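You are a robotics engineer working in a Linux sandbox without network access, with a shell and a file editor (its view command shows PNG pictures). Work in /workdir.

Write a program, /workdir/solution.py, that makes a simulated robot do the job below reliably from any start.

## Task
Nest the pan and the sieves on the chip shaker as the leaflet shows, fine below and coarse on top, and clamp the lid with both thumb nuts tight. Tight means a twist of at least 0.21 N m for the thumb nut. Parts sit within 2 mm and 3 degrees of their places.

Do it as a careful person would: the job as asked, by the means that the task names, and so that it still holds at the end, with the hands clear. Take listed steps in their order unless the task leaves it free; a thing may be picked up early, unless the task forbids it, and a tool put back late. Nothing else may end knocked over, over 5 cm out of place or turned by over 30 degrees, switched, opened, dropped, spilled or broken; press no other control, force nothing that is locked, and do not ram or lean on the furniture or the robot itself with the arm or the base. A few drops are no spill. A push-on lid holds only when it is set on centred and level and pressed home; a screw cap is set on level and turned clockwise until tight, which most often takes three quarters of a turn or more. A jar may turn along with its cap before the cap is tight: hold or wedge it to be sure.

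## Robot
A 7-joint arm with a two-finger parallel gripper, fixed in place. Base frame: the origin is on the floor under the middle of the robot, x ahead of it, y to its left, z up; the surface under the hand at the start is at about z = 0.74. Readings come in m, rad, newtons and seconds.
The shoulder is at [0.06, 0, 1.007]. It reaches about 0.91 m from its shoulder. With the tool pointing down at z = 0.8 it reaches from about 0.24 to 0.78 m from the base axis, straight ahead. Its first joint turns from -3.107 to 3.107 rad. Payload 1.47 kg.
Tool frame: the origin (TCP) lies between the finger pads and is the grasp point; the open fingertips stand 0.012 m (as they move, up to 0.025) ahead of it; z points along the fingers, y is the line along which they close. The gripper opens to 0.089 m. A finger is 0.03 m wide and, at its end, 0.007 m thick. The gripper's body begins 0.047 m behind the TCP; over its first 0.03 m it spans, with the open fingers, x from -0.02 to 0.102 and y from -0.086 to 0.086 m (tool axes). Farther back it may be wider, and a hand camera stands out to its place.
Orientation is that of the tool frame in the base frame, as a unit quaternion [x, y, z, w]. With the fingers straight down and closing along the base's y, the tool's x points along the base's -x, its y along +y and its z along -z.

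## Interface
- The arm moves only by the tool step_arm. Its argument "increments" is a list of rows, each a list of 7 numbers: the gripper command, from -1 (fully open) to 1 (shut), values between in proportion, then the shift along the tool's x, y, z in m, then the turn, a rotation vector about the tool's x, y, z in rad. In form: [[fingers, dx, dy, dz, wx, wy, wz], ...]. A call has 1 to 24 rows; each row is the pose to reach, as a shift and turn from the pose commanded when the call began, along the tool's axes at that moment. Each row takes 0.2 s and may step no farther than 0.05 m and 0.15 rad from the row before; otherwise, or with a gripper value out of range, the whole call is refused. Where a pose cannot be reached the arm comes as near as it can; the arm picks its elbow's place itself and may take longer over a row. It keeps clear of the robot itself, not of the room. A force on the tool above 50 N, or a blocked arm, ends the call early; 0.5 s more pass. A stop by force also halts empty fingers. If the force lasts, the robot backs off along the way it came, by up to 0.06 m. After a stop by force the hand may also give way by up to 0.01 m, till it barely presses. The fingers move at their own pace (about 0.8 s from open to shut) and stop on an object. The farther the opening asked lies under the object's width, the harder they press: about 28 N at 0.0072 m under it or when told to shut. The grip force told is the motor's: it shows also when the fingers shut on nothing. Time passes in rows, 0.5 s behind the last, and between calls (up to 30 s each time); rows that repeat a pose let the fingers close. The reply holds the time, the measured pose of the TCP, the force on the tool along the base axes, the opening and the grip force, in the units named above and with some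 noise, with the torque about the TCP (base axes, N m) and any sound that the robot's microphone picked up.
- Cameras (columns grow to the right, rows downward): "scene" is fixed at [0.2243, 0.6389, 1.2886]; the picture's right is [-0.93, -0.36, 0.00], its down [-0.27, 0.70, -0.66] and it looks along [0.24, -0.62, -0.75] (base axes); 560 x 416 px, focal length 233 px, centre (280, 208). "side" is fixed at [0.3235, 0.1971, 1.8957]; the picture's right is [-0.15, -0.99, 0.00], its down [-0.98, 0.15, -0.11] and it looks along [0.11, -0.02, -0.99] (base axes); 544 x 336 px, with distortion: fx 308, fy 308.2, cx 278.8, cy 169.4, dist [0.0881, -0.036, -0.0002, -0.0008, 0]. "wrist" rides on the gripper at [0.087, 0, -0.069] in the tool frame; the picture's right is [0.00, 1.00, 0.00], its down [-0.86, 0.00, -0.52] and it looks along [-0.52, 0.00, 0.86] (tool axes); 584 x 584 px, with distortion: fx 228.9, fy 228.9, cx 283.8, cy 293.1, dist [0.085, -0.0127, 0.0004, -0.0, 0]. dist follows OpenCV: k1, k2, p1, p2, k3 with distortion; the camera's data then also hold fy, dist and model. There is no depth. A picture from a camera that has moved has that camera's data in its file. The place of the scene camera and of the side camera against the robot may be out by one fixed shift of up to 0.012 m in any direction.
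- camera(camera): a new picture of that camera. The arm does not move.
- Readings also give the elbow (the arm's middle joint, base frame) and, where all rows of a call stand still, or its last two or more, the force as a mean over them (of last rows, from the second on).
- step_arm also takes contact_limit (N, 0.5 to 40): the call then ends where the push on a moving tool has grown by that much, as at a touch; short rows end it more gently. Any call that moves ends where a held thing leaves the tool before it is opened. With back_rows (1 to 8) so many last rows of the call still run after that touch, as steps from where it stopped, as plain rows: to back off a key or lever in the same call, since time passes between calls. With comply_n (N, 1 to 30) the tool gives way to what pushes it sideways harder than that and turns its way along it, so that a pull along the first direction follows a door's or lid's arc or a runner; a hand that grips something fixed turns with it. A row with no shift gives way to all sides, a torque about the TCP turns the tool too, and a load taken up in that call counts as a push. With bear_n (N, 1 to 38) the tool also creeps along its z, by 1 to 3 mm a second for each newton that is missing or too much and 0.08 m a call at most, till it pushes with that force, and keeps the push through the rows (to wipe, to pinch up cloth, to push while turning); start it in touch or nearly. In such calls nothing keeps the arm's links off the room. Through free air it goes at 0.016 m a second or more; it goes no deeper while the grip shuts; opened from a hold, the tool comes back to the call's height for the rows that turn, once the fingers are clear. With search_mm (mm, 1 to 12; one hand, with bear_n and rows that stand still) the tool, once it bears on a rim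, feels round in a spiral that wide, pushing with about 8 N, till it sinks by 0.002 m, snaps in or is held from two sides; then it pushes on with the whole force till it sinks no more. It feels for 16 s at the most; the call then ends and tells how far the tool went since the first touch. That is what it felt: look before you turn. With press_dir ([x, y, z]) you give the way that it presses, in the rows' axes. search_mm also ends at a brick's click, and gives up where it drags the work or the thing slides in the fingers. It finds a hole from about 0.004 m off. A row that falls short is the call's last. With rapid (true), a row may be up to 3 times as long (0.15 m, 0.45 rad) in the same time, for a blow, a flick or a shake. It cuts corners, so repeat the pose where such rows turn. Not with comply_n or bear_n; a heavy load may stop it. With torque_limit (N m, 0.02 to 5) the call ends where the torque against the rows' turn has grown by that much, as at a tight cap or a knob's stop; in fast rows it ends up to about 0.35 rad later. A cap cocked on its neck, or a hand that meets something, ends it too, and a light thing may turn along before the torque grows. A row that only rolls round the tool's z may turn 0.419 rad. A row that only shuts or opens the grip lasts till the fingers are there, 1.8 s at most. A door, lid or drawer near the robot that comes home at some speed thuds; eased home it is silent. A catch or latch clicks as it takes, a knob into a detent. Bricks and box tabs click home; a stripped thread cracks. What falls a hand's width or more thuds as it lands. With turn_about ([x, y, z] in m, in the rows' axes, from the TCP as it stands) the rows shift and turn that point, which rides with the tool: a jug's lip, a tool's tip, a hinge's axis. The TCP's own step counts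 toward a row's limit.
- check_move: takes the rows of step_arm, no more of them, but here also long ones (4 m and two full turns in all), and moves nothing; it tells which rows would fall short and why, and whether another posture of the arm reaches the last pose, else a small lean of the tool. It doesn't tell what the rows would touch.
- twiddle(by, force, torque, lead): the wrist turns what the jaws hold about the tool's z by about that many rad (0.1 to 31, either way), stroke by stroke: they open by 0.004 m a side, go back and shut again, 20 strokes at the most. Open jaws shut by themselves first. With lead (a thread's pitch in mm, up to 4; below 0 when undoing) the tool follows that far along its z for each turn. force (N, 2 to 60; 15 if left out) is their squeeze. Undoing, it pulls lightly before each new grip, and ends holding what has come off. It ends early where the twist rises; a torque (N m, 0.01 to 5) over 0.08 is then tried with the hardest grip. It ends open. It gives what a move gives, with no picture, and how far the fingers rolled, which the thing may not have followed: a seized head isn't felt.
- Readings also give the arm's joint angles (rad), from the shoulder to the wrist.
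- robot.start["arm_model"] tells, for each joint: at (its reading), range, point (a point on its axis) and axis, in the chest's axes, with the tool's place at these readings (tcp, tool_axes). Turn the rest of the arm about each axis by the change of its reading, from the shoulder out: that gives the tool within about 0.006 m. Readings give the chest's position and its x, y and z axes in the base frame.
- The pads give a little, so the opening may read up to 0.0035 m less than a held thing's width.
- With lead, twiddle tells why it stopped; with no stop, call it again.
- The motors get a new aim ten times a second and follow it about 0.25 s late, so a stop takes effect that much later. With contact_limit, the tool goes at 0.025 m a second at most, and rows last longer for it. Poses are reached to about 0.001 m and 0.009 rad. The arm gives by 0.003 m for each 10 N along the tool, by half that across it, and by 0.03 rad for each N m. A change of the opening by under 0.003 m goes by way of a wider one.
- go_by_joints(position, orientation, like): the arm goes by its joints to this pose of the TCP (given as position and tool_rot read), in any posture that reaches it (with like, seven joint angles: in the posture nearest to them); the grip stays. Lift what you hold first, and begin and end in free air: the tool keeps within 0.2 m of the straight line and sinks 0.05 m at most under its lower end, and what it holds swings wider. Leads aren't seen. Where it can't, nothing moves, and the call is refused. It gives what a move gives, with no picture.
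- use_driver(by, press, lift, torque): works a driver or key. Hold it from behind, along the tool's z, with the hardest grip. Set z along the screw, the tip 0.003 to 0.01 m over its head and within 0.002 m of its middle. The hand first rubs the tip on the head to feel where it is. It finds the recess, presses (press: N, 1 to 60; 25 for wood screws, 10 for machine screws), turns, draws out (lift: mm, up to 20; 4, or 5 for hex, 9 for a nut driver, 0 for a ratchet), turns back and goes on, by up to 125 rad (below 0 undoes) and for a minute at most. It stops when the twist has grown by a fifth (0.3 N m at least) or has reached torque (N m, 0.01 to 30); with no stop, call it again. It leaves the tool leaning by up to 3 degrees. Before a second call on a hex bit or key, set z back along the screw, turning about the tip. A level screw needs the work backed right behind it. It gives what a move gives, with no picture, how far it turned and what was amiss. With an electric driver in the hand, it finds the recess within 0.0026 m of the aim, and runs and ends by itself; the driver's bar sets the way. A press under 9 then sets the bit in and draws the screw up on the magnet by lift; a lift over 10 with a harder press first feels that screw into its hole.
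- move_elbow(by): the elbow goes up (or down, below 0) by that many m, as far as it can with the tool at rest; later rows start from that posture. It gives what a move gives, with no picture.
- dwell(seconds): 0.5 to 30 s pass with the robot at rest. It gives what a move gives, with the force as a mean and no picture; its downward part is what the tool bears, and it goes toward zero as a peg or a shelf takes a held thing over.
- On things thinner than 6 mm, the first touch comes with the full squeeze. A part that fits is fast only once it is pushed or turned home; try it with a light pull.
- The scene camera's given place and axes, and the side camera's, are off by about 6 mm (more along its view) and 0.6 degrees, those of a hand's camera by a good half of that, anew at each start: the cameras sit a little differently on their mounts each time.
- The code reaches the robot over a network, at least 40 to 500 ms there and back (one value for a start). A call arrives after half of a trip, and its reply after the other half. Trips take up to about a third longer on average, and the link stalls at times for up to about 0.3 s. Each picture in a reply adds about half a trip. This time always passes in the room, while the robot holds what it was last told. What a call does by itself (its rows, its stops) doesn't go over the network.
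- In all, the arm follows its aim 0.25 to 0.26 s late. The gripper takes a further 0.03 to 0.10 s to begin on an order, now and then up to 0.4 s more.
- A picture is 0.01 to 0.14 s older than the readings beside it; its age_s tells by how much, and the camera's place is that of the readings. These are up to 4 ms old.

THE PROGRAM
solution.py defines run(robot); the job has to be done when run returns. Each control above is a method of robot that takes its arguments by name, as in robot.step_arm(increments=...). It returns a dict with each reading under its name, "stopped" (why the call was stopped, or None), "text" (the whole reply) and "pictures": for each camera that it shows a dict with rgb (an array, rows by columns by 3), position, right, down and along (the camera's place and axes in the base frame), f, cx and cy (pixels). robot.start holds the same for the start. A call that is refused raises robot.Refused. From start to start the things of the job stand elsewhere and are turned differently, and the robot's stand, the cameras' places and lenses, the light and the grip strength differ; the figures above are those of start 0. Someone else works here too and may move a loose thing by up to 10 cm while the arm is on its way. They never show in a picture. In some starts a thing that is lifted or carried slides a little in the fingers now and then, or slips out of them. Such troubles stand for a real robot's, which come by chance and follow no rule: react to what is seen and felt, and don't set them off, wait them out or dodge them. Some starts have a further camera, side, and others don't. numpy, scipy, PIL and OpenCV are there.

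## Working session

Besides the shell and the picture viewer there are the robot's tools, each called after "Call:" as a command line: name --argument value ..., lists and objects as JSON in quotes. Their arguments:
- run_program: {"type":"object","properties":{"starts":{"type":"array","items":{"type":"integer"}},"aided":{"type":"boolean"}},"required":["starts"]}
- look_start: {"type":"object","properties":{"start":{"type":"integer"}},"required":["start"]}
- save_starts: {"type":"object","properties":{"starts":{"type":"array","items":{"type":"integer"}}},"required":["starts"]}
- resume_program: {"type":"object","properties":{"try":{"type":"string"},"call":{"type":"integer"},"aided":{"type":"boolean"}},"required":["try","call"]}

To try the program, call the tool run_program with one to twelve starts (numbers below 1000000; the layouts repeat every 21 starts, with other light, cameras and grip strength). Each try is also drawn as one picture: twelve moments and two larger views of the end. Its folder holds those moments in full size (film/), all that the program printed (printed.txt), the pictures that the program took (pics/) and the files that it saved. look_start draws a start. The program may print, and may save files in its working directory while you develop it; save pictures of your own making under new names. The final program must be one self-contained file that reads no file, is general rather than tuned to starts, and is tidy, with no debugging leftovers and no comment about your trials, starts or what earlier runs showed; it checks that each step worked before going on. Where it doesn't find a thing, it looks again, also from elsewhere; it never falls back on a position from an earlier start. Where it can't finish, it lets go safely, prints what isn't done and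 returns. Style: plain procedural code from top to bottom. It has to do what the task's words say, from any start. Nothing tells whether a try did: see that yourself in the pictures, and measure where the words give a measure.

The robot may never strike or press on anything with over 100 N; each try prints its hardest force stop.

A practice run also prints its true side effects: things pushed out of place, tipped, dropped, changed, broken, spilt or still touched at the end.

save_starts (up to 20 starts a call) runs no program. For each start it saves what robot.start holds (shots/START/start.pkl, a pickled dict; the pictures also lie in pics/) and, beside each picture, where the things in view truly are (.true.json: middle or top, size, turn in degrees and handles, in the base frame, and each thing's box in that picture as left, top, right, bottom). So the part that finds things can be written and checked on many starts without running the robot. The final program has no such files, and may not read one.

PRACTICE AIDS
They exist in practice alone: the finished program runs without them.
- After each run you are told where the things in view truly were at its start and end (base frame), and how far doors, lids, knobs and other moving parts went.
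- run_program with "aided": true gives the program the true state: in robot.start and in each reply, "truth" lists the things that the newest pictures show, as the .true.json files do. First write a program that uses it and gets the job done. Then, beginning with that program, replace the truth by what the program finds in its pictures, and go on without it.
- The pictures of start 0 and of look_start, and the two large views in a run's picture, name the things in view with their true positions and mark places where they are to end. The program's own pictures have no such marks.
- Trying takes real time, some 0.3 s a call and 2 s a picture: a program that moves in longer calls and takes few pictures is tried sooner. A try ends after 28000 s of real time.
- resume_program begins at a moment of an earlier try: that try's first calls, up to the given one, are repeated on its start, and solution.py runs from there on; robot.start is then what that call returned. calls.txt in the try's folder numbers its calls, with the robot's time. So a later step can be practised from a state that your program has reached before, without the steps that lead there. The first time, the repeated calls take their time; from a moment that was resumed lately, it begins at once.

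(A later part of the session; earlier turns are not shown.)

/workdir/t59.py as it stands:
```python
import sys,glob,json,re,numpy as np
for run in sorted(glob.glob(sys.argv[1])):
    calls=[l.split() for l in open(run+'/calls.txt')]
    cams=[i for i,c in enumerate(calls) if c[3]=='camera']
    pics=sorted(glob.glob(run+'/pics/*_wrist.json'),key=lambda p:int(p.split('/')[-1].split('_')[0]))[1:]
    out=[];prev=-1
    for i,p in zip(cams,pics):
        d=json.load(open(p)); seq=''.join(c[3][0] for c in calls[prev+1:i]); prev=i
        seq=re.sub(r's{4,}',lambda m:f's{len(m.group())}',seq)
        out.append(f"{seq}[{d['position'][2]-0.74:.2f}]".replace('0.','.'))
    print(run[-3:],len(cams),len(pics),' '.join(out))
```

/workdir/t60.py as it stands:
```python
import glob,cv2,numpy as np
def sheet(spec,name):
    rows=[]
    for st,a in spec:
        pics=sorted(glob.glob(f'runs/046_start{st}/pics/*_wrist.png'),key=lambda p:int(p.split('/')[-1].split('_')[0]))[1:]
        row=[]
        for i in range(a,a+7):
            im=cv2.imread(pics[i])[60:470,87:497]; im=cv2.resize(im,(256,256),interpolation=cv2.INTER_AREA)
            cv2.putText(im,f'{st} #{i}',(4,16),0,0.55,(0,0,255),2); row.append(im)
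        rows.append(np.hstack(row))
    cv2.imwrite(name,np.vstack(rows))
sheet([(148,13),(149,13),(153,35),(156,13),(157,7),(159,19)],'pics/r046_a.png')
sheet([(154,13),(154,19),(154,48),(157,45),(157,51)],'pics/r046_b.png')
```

Call:
run_program --starts '[160,161,162,163,164,165,166,167,168,169]'

```text
start 160: the program ran to its end; ended at 663 s after 416 calls; force stops 0; side effects: none; picture: runs/049_start160/film.png
truly, at the start (base frame, m): chip shaker middle [0.498, 0.013, 0.844], turned -161.0 degrees; catch pan middle [0.726, 0.075, 0.761], turned -178.0 degrees; fine sieve middle [0.496, 0.406, 0.761], turned -74.0 degrees; medium sieve middle [0.403, -0.204, 0.761], turned -141.0 degrees; coarse sieve middle [0.721, 0.383, 0.761], turned -45.0 degrees; clamp lid middle [0.49, 0.23, 0.755], turned -82.0 degrees; thumb nut middle [0.652, -0.044, 0.748], turned 53.0 degrees; thumb nut middle [0.583, -0.294, 0.748], turned -142.0 degrees
truly, at the end (base frame, m): chip shaker middle [0.498, 0.013, 0.844], turned -161.0 degrees; catch pan middle [0.498, 0.013, 0.807], turned 169.0 degrees; fine sieve middle [0.498, 0.014, 0.841], turned -114.0 degrees; medium sieve middle [0.498, 0.013, 0.875], turned -93.0 degrees; coarse sieve middle [0.499, 0.013, 0.909], turned -148.0 degrees; clamp lid middle [0.498, 0.013, 0.945], turned -162.0 degrees; thumb nut middle [0.566, 0.036, 0.944], turned 130.0 degrees; thumb nut middle [0.43, -0.01, 0.944], turned -31.0 degrees
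Done: the stack is nested and both nuts are tight.

start 161: the program ran to its end; ended at 705 s after 403 calls; force stops 0; side effects: none; picture: runs/049_start161/film.png
truly, at the start (base frame, m): chip shaker middle [0.45, 0.077, 0.844], turned 102.0 degrees; catch pan middle [0.665, -0.079, 0.761], turned 2.0 degrees; fine sieve middle [0.726, 0.379, 0.761], turned 19.0 degrees; medium sieve middle [0.679, -0.265, 0.761], turned 159.0 degrees; coarse sieve middle [0.75, 0.101, 0.761], turned 27.0 degrees; clamp lid middle [0.496, 0.324, 0.755], turned -66.0 degrees; thumb nut middle [0.419, -0.139, 0.748], turned 14.0 degrees; thumb nut middle [0.567, -0.126, 0.748], turned 82.0 degrees
truly, at the end (base frame, m): chip shaker middle [0.45, 0.078, 0.844], turned 102.0 degrees; catch pan middle [0.449, 0.077, 0.807], turned -92.0 degrees; fine sieve middle [0.449, 0.077, 0.841], turned 0.0 degrees; medium sieve middle [0.449, 0.078, 0.875], turned 143.0 degrees; coarse sieve middle [0.45, 0.078, 0.909], turned 53.0 degrees; clamp lid middle [0.451, 0.077, 0.945], turned -78.0 degrees; thumb nut middle [0.464, 0.007, 0.944], turned 129.0 degrees; thumb nut middle [0.435, 0.148, 0.944], turned 173.0 degrees
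Done: the stack is nested and both nuts are tight.

start 162: the program ran to its end; ended at 817 s after 439 calls; force stops 0; side effects: none; picture: runs/049_start162/film.png
truly, at the start (base frame, m): chip shaker middle [0.663, -0.147, 0.844], turned 13.0 degrees; catch pan middle [0.67, -0.408, 0.761], turned -5.0 degrees; fine sieve middle [0.647, 0.218, 0.761], turned 4.0 degrees; medium sieve middle [0.434, -0.341, 0.761], turned 102.0 degrees; coarse sieve middle [0.628, 0.042, 0.761], turned 92.0 degrees; clamp lid middle [0.439, 0.112, 0.755], turned -32.0 degrees; thumb nut middle [0.47, -0.105, 0.748], turned 8.0 degrees; thumb nut middle [0.573, -0.28, 0.748], turned -119.0 degrees
truly, at the end (base frame, m): chip shaker middle [0.663, -0.147, 0.844], turned 13.0 degrees; catch pan middle [0.663, -0.147, 0.807], turned -37.0 degrees; fine sieve middle [0.663, -0.147, 0.841], turned -27.0 degrees; medium sieve middle [0.663, -0.147, 0.875], turned 146.0 degrees; coarse sieve middle [0.663, -0.147, 0.909], turned 75.0 degrees; clamp lid middle [0.663, -0.147, 0.945], turned -168.0 degrees; thumb nut middle [0.592, -0.163, 0.944], turned 75.0 degrees; thumb nut middle [0.733, -0.132, 0.944], turned -73.0 degrees; leaflet middle [0.939, -0.114, 0.873], turned -88.0 degrees
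Done: the stack is nested and both nuts are tight.

start 163: the program ran to its end; ended at 973 s after 538 calls; force stops 0; side effects: none; picture: runs/049_start163/film.png
truly, at the start (base frame, m): chip shaker middle [0.692, 0.001, 0.844], turned -46.0 degrees; catch pan middle [0.437, 0.007, 0.761], turned 154.0 degrees; fine sieve middle [0.698, 0.354, 0.761], turned 60.0 degrees; medium sieve middle [0.46, -0.289, 0.761], turned 81.0 degrees; coarse sieve middle [0.624, 0.202, 0.761], turned -17.0 degrees; clamp lid middle [0.458, 0.327, 0.755], turned 99.0 degrees; thumb nut middle [0.495, -0.131, 0.748], turned 109.0 degrees; thumb nut middle [0.646, -0.255, 0.748], turned -18.0 degrees
truly, at the end (base frame, m): chip shaker middle [0.692, 0.001, 0.844], turned -46.0 degrees; catch pan middle [0.693, 0.001, 0.807], turned 92.0 degrees; fine sieve middle [0.693, 0.002, 0.841], turned 59.0 degrees; medium sieve middle [0.692, 0.002, 0.875], turned 110.0 degrees; coarse sieve middle [0.692, 0.001, 0.909], turned -50.0 degrees; clamp lid middle [0.692, 0.002, 0.945], turned 134.0 degrees; thumb nut middle [0.742, -0.05, 0.944], turned 176.0 degrees; thumb nut middle [0.642, 0.053, 0.944], turned 66.0 degrees; leaflet middle [0.954, -0.026, 0.873], turned -89.0 degrees
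Done: the stack is nested and both nuts are tight.

start 164: the program ran to its end; ended at 637 s after 396 calls; force stops 0; side effects: none; picture: runs/049_start164/film.png
truly, at the start (base frame, m): chip shaker middle [0.567, 0.084, 0.844], turned -86.0 degrees; catch pan middle [0.402, 0.113, 0.761], turned -148.0 degrees; fine sieve middle [0.782, 0.343, 0.761], turned 24.0 degrees; medium sieve middle [0.636, -0.294, 0.761], turned -146.0 degrees; coarse sieve middle [0.726, 0.112, 0.761], turned -66.0 degrees; clamp lid middle [0.463, 0.299, 0.755], turned 17.0 degrees; thumb nut middle [0.702, -0.064, 0.748], turned -18.0 degrees; thumb nut middle [0.486, -0.185, 0.748], turned -66.0 degrees
truly, at the end (base frame, m): chip shaker middle [0.567, 0.084, 0.844], turned -86.0 degrees; catch pan middle [0.567, 0.084, 0.807], turned -52.0 degrees; fine sieve middle [0.567, 0.083, 0.841], turned 15.0 degrees; medium sieve middle [0.567, 0.083, 0.875], turned -156.0 degrees; coarse sieve middle [0.567, 0.084, 0.909], turned -48.0 degrees; clamp lid middle [0.568, 0.084, 0.945], turned -86.0 degrees; thumb nut middle [0.572, 0.012, 0.944], turned 67.0 degrees; thumb nut middle [0.562, 0.156, 0.944], turned 54.0 degrees; leaflet middle [0.925, 0.03, 0.873], turned -91.0 degrees
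Done: the stack is nested and both nuts are tight.

start 165: the program ran to its end; ended at 797 s after 407 calls; force stops 0; side effects: none; picture: runs/049_start165/film.png
truly, at the start (base frame, m): chip shaker middle [0.471, -0.222, 0.844], turned 6.0 degrees; catch pan middle [0.66, -0.457, 0.761], turned -135.0 degrees; fine sieve middle [0.59, 0.138, 0.761], turned -24.0 degrees; medium sieve middle [0.455, -0.599, 0.761], turned -135.0 degrees; coarse sieve middle [0.66, -0.015, 0.761], turned -88.0 degrees; clamp lid middle [0.388, 0.017, 0.755], turned 31.0 degrees; thumb nut middle [0.664, -0.178, 0.748], turned 20.0 degrees; thumb nut middle [0.621, -0.322, 0.748], turned -22.0 degrees
truly, at the end (base frame, m): chip shaker middle [0.471, -0.222, 0.844], turned 6.0 degrees; catch pan middle [0.471, -0.222, 0.807], turned -25.0 degrees; fine sieve middle [0.472, -0.222, 0.841], turned -46.0 degrees; medium sieve middle [0.471, -0.221, 0.875], turned -129.0 degrees; coarse sieve middle [0.471, -0.221, 0.909], turned -113.0 degrees; clamp lid middle [0.471, -0.222, 0.945], turned 5.0 degrees; thumb nut middle [0.542, -0.214, 0.944], turned 103.0 degrees; thumb nut middle [0.399, -0.229, 0.944], turned 55.0 degrees
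Done: the stack is nested and both nuts are tight.

start 166: the program ran to its end; ended at 759 s after 411 calls; force stops 0; side effects: none; picture: runs/049_start166/film.png
truly, at the start (base frame, m): chip shaker middle [0.495, -0.055, 0.844], turned -168.0 degrees; catch pan middle [0.767, -0.336, 0.761], turned 162.0 degrees; fine sieve middle [0.688, 0.122, 0.761], turned 135.0 degrees; medium sieve middle [0.431, -0.471, 0.761], turned 114.0 degrees; coarse sieve middle [0.7, -0.1, 0.761], turned -111.0 degrees; clamp lid middle [0.495, 0.184, 0.755], turned -63.0 degrees; thumb nut middle [0.541, -0.451, 0.748], turned -60.0 degrees; thumb nut middle [0.559, -0.291, 0.748], turned 147.0 degrees
truly, at the end (base frame, m): chip shaker middle [0.495, -0.055, 0.844], turned -168.0 degrees; catch pan middle [0.495, -0.055, 0.807], turned 128.0 degrees; fine sieve middle [0.495, -0.055, 0.841], turned 121.0 degrees; medium sieve middle [0.495, -0.055, 0.875], turned 173.0 degrees; coarse sieve middle [0.496, -0.055, 0.909], turned -116.0 degrees; clamp lid middle [0.495, -0.055, 0.945], turned -168.0 degrees; thumb nut middle [0.425, -0.071, 0.944], turned 49.0 degrees; thumb nut middle [0.566, -0.04, 0.944], turned -121.0 degrees
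Done: the stack is nested and both nuts are tight.

start 167: the program ran to its end; ended at 650 s after 411 calls; force stops 0; side effects: none; picture: runs/049_start167/film.png
truly, at the start (base frame, m): chip shaker middle [0.571, 0.042, 0.844], turned -13.0 degrees; catch pan middle [0.661, -0.213, 0.761], turned 137.0 degrees; fine sieve middle [0.556, 0.241, 0.761], turned -101.0 degrees; medium sieve middle [0.42, -0.18, 0.761], turned 104.0 degrees; coarse sieve middle [0.665, 0.382, 0.761], turned 160.0 degrees; clamp lid middle [0.351, 0.32, 0.755], turned -83.0 degrees; thumb nut middle [0.737, 0.111, 0.748], turned -169.0 degrees; thumb nut middle [0.421, 0.122, 0.748], turned 178.0 degrees
truly, at the end (base frame, m): chip shaker middle [0.571, 0.042, 0.844], turned -13.0 degrees; catch pan middle [0.571, 0.041, 0.807], turned 128.0 degrees; fine sieve middle [0.571, 0.041, 0.841], turned -146.0 degrees; medium sieve middle [0.571, 0.042, 0.875], turned 135.0 degrees; coarse sieve middle [0.571, 0.042, 0.909], turned 116.0 degrees; clamp lid middle [0.571, 0.042, 0.945], turned -14.0 degrees; thumb nut middle [0.641, 0.025, 0.944], turned -86.0 degrees; thumb nut middle [0.501, 0.059, 0.944], turned -106.0 degrees; leaflet middle [0.897, -0.003, 0.873], turned -88.0 degrees
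Done: the stack is nested and both nuts are tight.

start 168: the program ran to its end; ended at 723 s after 413 calls; force stops 0; side effects: none; picture: runs/049_start168/film.png
truly, at the start (base frame, m): chip shaker middle [0.674, 0.108, 0.844], turned 137.0 degrees; catch pan middle [0.679, -0.118, 0.761], turned -83.0 degrees; fine sieve middle [0.409, 0.519, 0.761], turned 47.0 degrees; medium sieve middle [0.64, -0.309, 0.761], turned -22.0 degrees; coarse sieve middle [0.728, 0.378, 0.761], turned -45.0 degrees; clamp lid middle [0.53, 0.349, 0.755], turned -14.0 degrees; thumb nut middle [0.493, 0.047, 0.748], turned -170.0 degrees; thumb nut middle [0.385, -0.18, 0.748], turned -145.0 degrees
truly, at the end (base frame, m): chip shaker middle [0.674, 0.108, 0.844], turned 137.0 degrees; catch pan middle [0.674, 0.108, 0.807], turned -126.0 degrees; fine sieve middle [0.674, 0.108, 0.841], turned -27.0 degrees; medium sieve middle [0.674, 0.108, 0.875], turned 12.0 degrees; coarse sieve middle [0.674, 0.107, 0.909], turned -137.0 degrees; clamp lid middle [0.675, 0.108, 0.945], turned -43.0 degrees; thumb nut middle [0.727, 0.059, 0.944], turned -93.0 degrees; thumb nut middle [0.622, 0.157, 0.944], turned -14.0 degrees; leaflet middle [0.928, 0.174, 0.873], turned -90.0 degrees
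Done: the stack is nested and both nuts are tight.

start 169: the program ran to its end; ended at 674 s after 402 calls; force stops 0; side effects: none; picture: runs/049_start169/film.png
truly, at the start (base frame, m): chip shaker middle [0.483, 0.293, 0.844], turned 46.0 degrees; catch pan middle [0.737, 0.316, 0.761], turned -90.0 degrees; fine sieve middle [0.221, 0.618, 0.761], turned -2.0 degrees; medium sieve middle [0.828, 0.092, 0.761], turned -136.0 degrees; coarse sieve middle [0.518, 0.541, 0.761], turned -141.0 degrees; clamp lid middle [0.261, 0.422, 0.755], turned 33.0 degrees; thumb nut middle [0.671, 0.187, 0.748], turned 145.0 degrees; thumb nut middle [0.657, 0.387, 0.748], turned 67.0 degrees
truly, at the end (base frame, m): chip shaker middle [0.483, 0.293, 0.844], turned 46.0 degrees; catch pan middle [0.483, 0.293, 0.807], turned -161.0 degrees; fine sieve middle [0.483, 0.293, 0.841], turned -46.0 degrees; medium sieve middle [0.484, 0.293, 0.875], turned 179.0 degrees; coarse sieve middle [0.483, 0.293, 0.909], turned -169.0 degrees; clamp lid middle [0.484, 0.293, 0.945], turned -134.0 degrees; thumb nut middle [0.433, 0.242, 0.944], turned -109.0 degrees; thumb nut middle [0.534, 0.345, 0.944], turned 104.0 degrees
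Done: the stack is nested and both nuts are tight.
```

```bash
cd /workdir && python3 t59.py 'runs/049_*' | sed -E 's/( s[0-9]gss\[\.[0-9]+\])+/ T../' ; python3 - <<'E'
import glob,cv2,numpy as np
ims=[]
for run in sorted(glob.glob('runs/049_*')):
    p=sorted(glob.glob(run+'/pics/*_wrist.png'),key=lambda p:int(p.split('/')[-1].split('_')[0]))[-2]
    im=cv2.imread(p)[120:440,130:450].copy(); cv2.putText(im,run[-3:],(4,18),0,0.6,(0,0,255),2); ims.append(im)
cv2.imwrite('pics/r049_end.png',np.vstack([np.hstack(ims[:5]),np.hstack(ims[5:])]))
E
```

```text
160 68 68 ssg[.48] g[.47] g[.47] g[.48] g[.36] g[.36] g[.36] g[.36] sgs[.17] ss[.36] g[.36] s[.16] s4[.17] ss[.36] gs[.17] s4[.17] sg[.36] s[.18] s4[.21] sg[.36] s[.17] s4[.17] sg[.36] s[.21] s4[.24] sg[.36] s[.17] s4[.17] sg[.36] s[.25] s8[.28] sg[.36] ss[.16] s4[.17] sg[.36] s[.28] s4[.31] sg[.36] ss[.16] s4[.16] sg[.35] s[.32] s4[.34] sg[.36] s[.15] s4[.15] sg[.36] s[.32] s62g[.36] sgs[.15] s4[.15] sg[.36] s[.31] s62[.29] T.. s6g[.38] g[.38] g[.38]
161 62 62 ssg[.47] g[.48] g[.48] g[.48] g[.36] g[.36] g[.36] g[.36] sgs[.17] s4[.17] sg[.36] s[.18] s4[.21] sg[.36] sgs[.17] s4[.17] sg[.36] s[.22] s8[.25] sg[.36] s[.17] s4[.17] sg[.36] s[.25] s4[.28] sg[.37] s[.17] s4[.17] sg[.36] s[.28] s4[.31] sg[.36] ss[.16] s4[.16] sg[.36] s[.32] s4[.34] sg[.36] gs[.15] s4[.15] sg[.36] s[.32] s64g[.36] sgs[.15] s4[.15] sg[.36] s[.31] s62[.29] T.. s6g[.38] g[.38] g[.38]
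162 67 67 ssg[.47] g[.47] g[.47] g[.47] g[.36] g[.36] g[.36] g[.37] sgs[.17] s4[.17] sg[.36] s[.18] s8[.21] sg[.36] gs[.17] s4[.17] sg[.36] s[.21] s4[.24] sg[.36] s[.17] s4[.17] sg[.36] s[.25] s4[.28] sg[.36] s[.17] s4[.17] sg[.36] s[.28] s4[.31] sg[.36] ss[.16] s4[.16] sg[.36] s[.32] s4[.34] sg[.37] gs[.17] s[.38] g[.37] s[.19] sgs[.17] s4[.17] sg[.37] s[.34] s85g[.36] s[.17] sss[.15] s4[.15] sg[.36] s[.32] s61[.29] T.. s7g[.38] g[.38] g[.38]
163 90 90 ssg[.47] g[.47] g[.47] g[.47] g[.36] g[.36] g[.36] g[.36] sgs[.17] s4[.17] sg[.36] s[.18] s6[.21] ssg[.37] gs[.17] s4[.17] sg[.36] s[.21] s4[.24] sg[.36] s[.17] s4[.16] sg[.36] s[.24] s8[.28] sg[.36] s[.17] s4[.17] sg[.36] s[.29] s6[.32] sg[.36] ss[.16] s5[.36] g[.36] s[.16] s4[.16] sg[.36] s[.32] s6[.34] sg[.37] gs[.17] s4[.17] sgsg[.42] sg[.47] g[.47] g[.47] g[.47] g[.37] s[.19] ssgs[.17] s4[.17] sg[.37] s[.33] s87g[.36] s[.17] ssgs[.19] s4[.19] s[.10] s6g[.36] s[.17] ss[.15] s4[.15] s[.15] s5g[.36] [.36] gs[.19] s4[.19] s[.09] s6g[.36] s[.17] ss[.15] s4[.15] sg[.36] s[.32] s61[.29] T.. s7g[.38] g[.38] g[.38]
164 62 62 ssg[.47] g[.47] g[.47] g[.47] g[.36] g[.36] g[.36] g[.36] sgs[.17] s4[.17] sg[.36] s[.18] s4[.21] sg[.36] sgs[.16] s5[.17] sg[.36] s[.21] s4[.24] sg[.36] gs[.17] s4[.17] sg[.36] s[.25] s4[.28] sg[.36] s[.17] s4[.17] sg[.36] s[.28] s4[.31] sg[.36] ss[.16] s4[.16] sg[.36] s[.32] s4[.34] sg[.36] gs[.15] s4[.15] sg[.36] s[.32] s62g[.36] ss[.15] s4[.15] sg[.36] s[.32] s61[.29] T.. s6g[.38] g[.38] g[.38]
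165 65 65 ssg[.47] g[.47] g[.47] g[.47] g[.36] g[.36] g[.36] g[.36] sgs[.17] s4[.17] sg[.36] s[.18] s4[.21] sg[.36] gs[.17] s4[.17] sg[.36] s[.21] s4[.25] sg[.37] gs[.17] s4[.17] ssg[.37] gs[.17] s4[.17] sg[.36] s[.25] s4[.28] sg[.36] s[.17] s4[.17] sg[.36] s[.28] s4[.31] sg[.36] ss[.16] s4[.16] sg[.36] s[.32] s4[.35] g[.36] gs[.15] s4[.15] sg[.36] s[.32] s62g[.36] sgs[.15] s4[.15] sg[.36] s[.32] s63[.30] T.. s6g[.38] g[.38] g[.38]
166 65 65 ssg[.47] g[.47] g[.47] g[.47] g[.36] g[.36] g[.36] g[.36] sgs[.16] s5[.17] sg[.36] s[.18] s6[.21] sg[.36] gs[.17] s4[.17] sg[.36] s[.21] s4[.24] sg[.36] gs[.17] s4[.17] sg[.36] s[.24] s4[.28] sg[.36] s[.17] s4[.17] sss[.36] s[.17] s4[.17] sg[.36] s[.28] s4[.31] sg[.36] ss[.16] s4[.16] sg[.36] s[.32] s4[.34] sg[.36] s[.15] s4[.15] sg[.36] s[.31] s63g[.36] sgs[.15] s4[.15] sg[.36] s[.32] s62[.29] T.. s6g[.38] g[.38] g[.38]
167 66 66 ssg[.47] g[.47] g[.47] g[.47] g[.36] g[.36] g[.36] g[.36] ss[.17] s[.36] g[.36] s[.17] s4[.17] sg[.36] s[.18] s4[.21] sg[.36] s[.17] s4[.17] sg[.36] s[.21] s8[.24] sg[.36] s[.17] s4[.17] sg[.36] s[.25] s4[.28] sg[.37] s[.17] s4[.17] sg[.36] s[.28] s4[.31] sg[.36] ss[.16] s4[.16] sg[.36] s[.32] s4[.34] sg[.37] gs[.15] s4[.15] sg[.36] s[.32] s62g[.36] sgs[.15] s4[.15] sg[.36] s[.32] s61[.29] T.. s6g[.38] g[.38] g[.38]
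168 65 65 ssg[.47] g[.47] g[.47] g[.47] g[.36] g[.36] g[.36] g[.36] sgs[.17] s[.36] g[.36] s[.17] s4[.16] sg[.36] s[.18] s6[.21] ssg[.36] gs[.17] s4[.17] sg[.36] s[.21] s4[.24] sg[.36] s[.17] s4[.17] sg[.36] s[.25] s4[.28] sg[.36] ss[.17] s4[.17] sg[.36] s[.28] s4[.31] sg[.36] ss[.16] s4[.16] sg[.36] s[.32] s4[.34] sg[.37] gs[.16] s4[.16] sg[.37] s[.32] s63g[.36] sgs[.15] s4[.15] sg[.36] s[.32] s61[.29] T.. s7g[.38] g[.38] g[.38]
169 62 62 ssg[.47] g[.47] g[.47] g[.47] g[.36] g[.36] g[.36] g[.37] sgs[.17] s4[.17] sg[.36] s[.18] s8[.21] sg[.36] s[.17] s4[.17] sg[.36] s[.21] s4[.24] sg[.36] ss[.16] s5[.17] sg[.36] s[.25] s6[.28] sg[.37] s[.17] s4[.17] sg[.36] s[.28] s4[.31] sg[.36] ss[.16] s4[.16] sg[.36] s[.32] s4[.34] sg[.37] gs[.16] s4[.16] sg[.37] s[.33] s63g[.36] ss[.15] s4[.15] sg[.36] s[.32] s61[.29] T.. s6g[.38] g[.38] g[.38]
```

View /workdir/pics/r049_end.png

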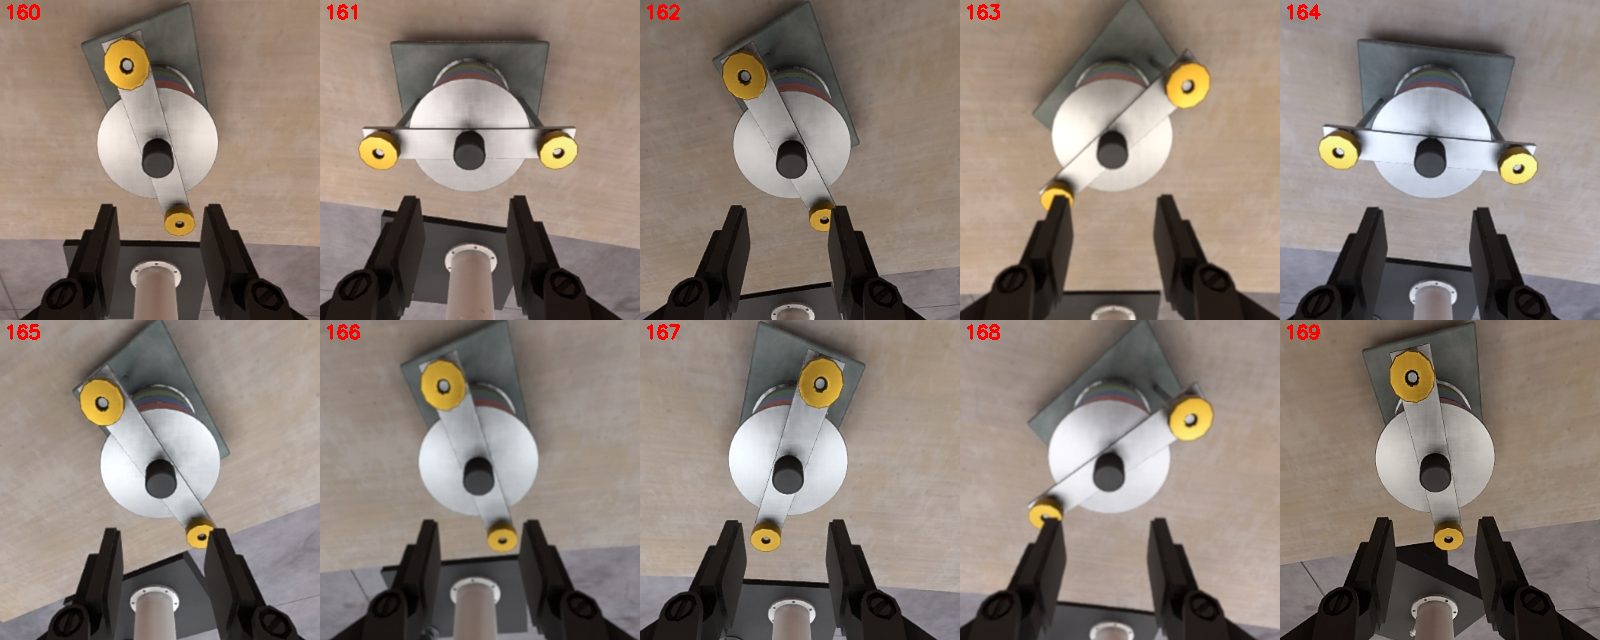

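```bash
cd /workdir && sed -i 's/046_start/049_start/; /^sheet/d' t60.py && cat >> t60.py <<'E'
sheet([(160,7),(162,37),(165,19),(166,25),(167,7),(168,7)],'pics/r049_a.png')
sheet([(163,31),(163,39),(163,46),(163,53),(163,60)],'pics/r049_b.png')
E
python3 t60.py; cmp solution.py runs/049_start169/solution.py && echo same
```

```text
same
```

View /workdir/pics/r049_a.png

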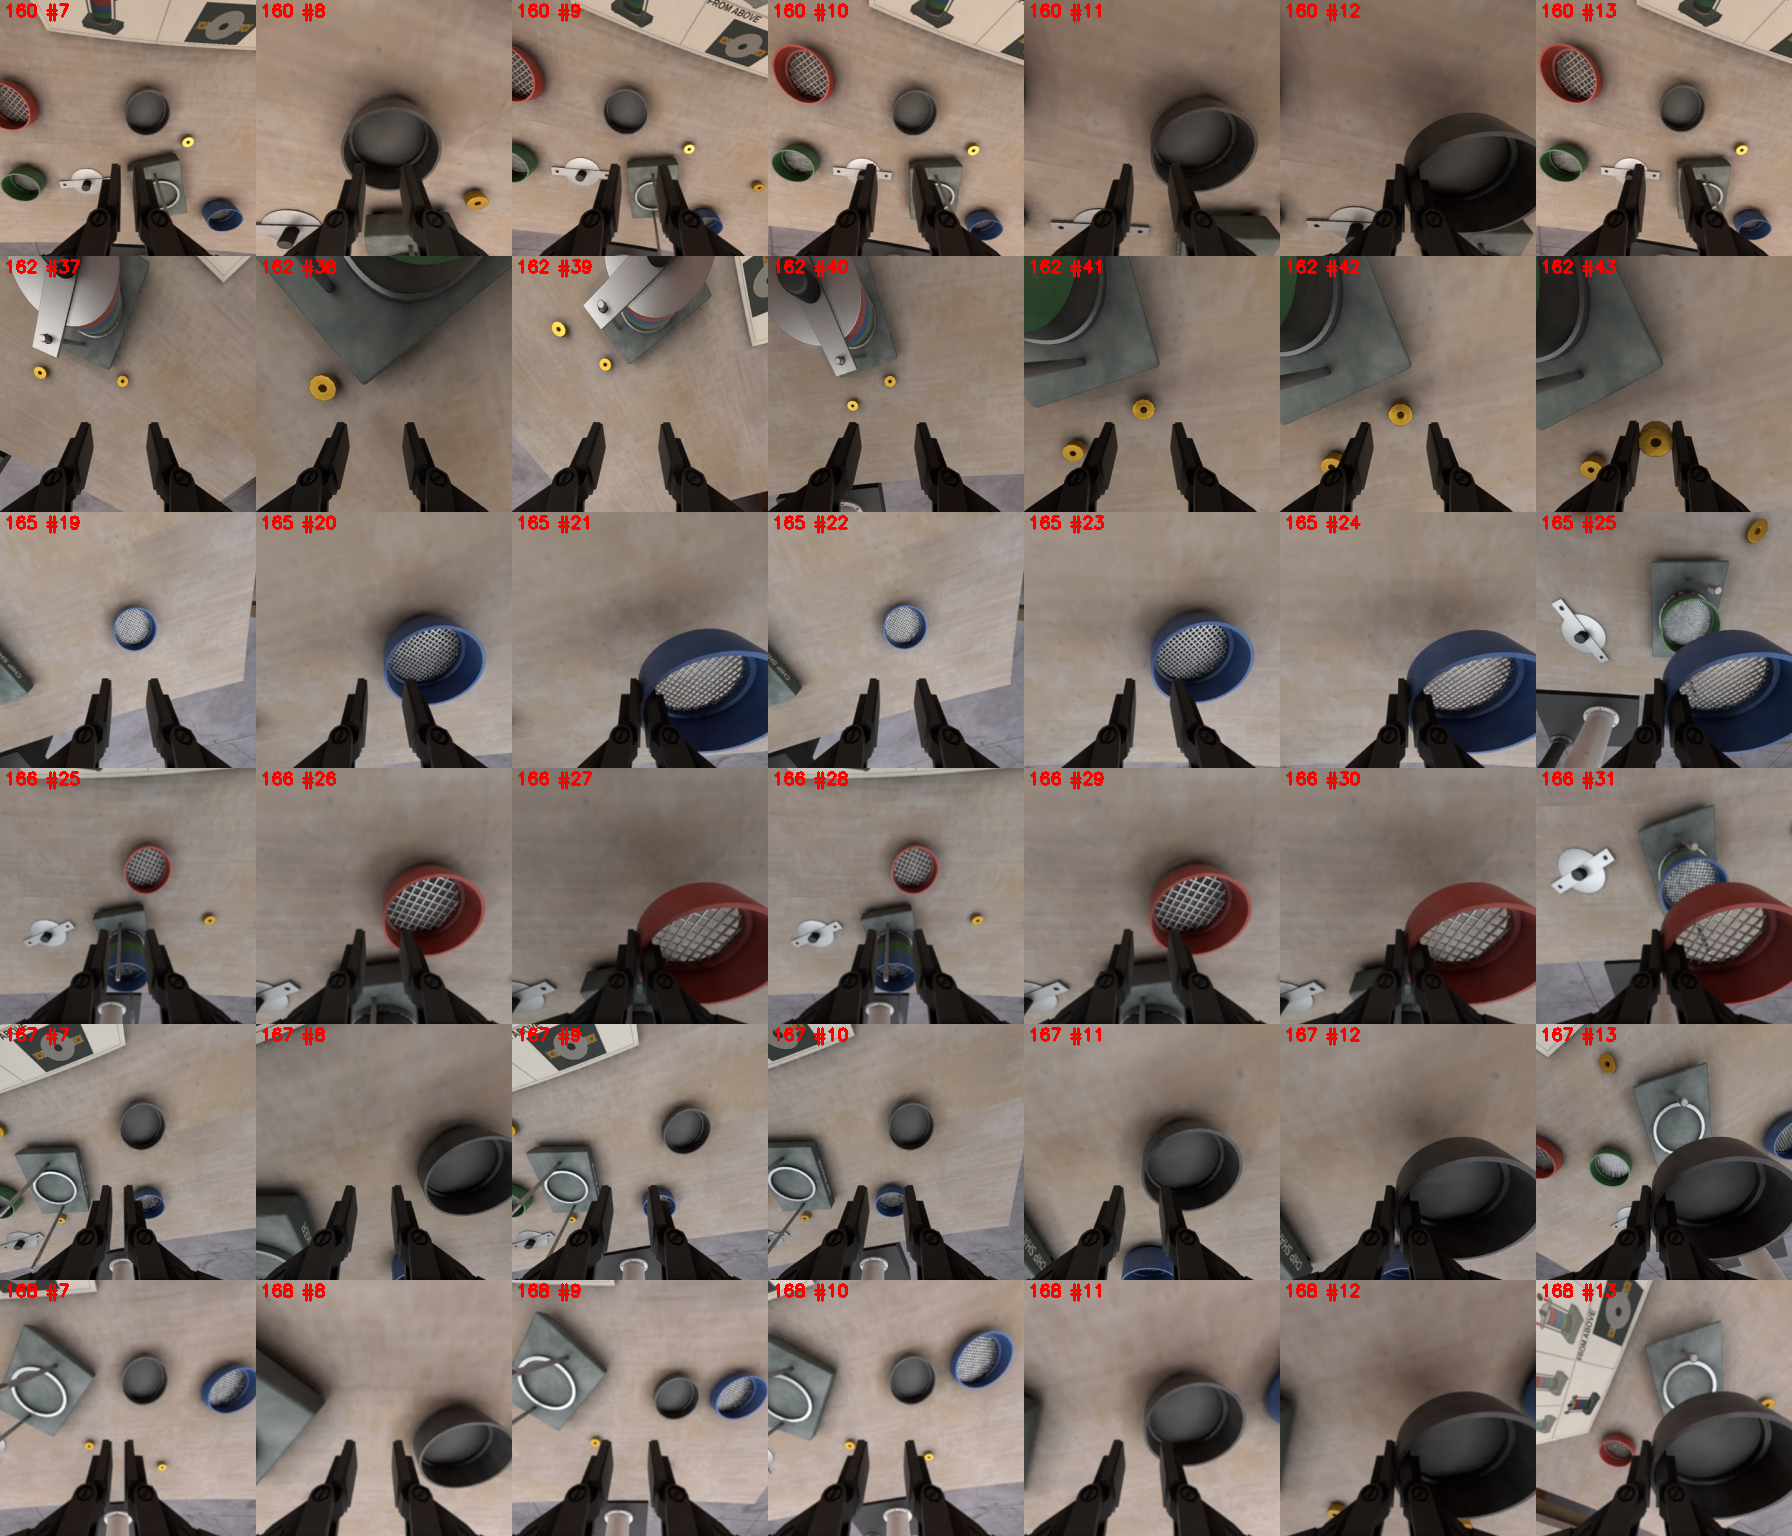

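View /workdir/pics/r049_b.png

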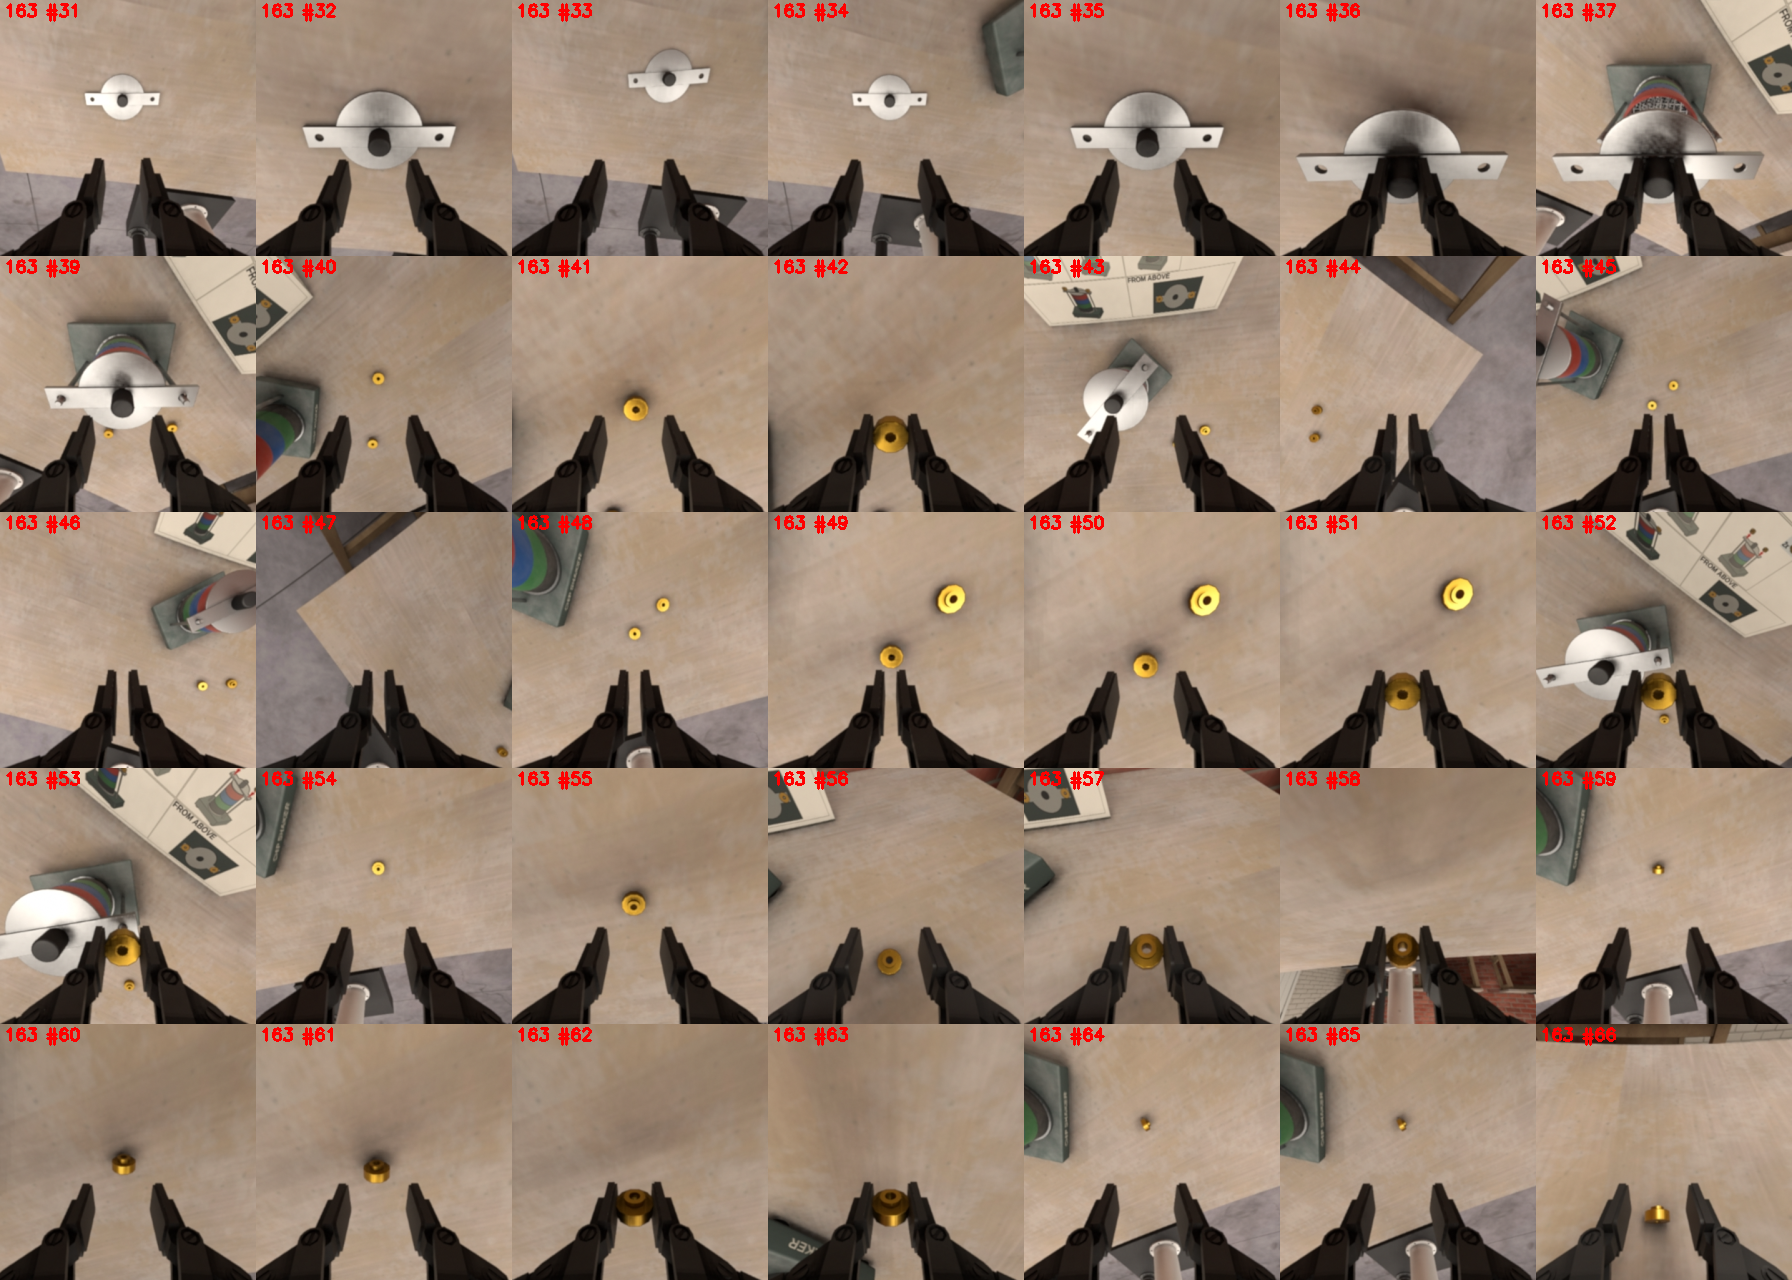

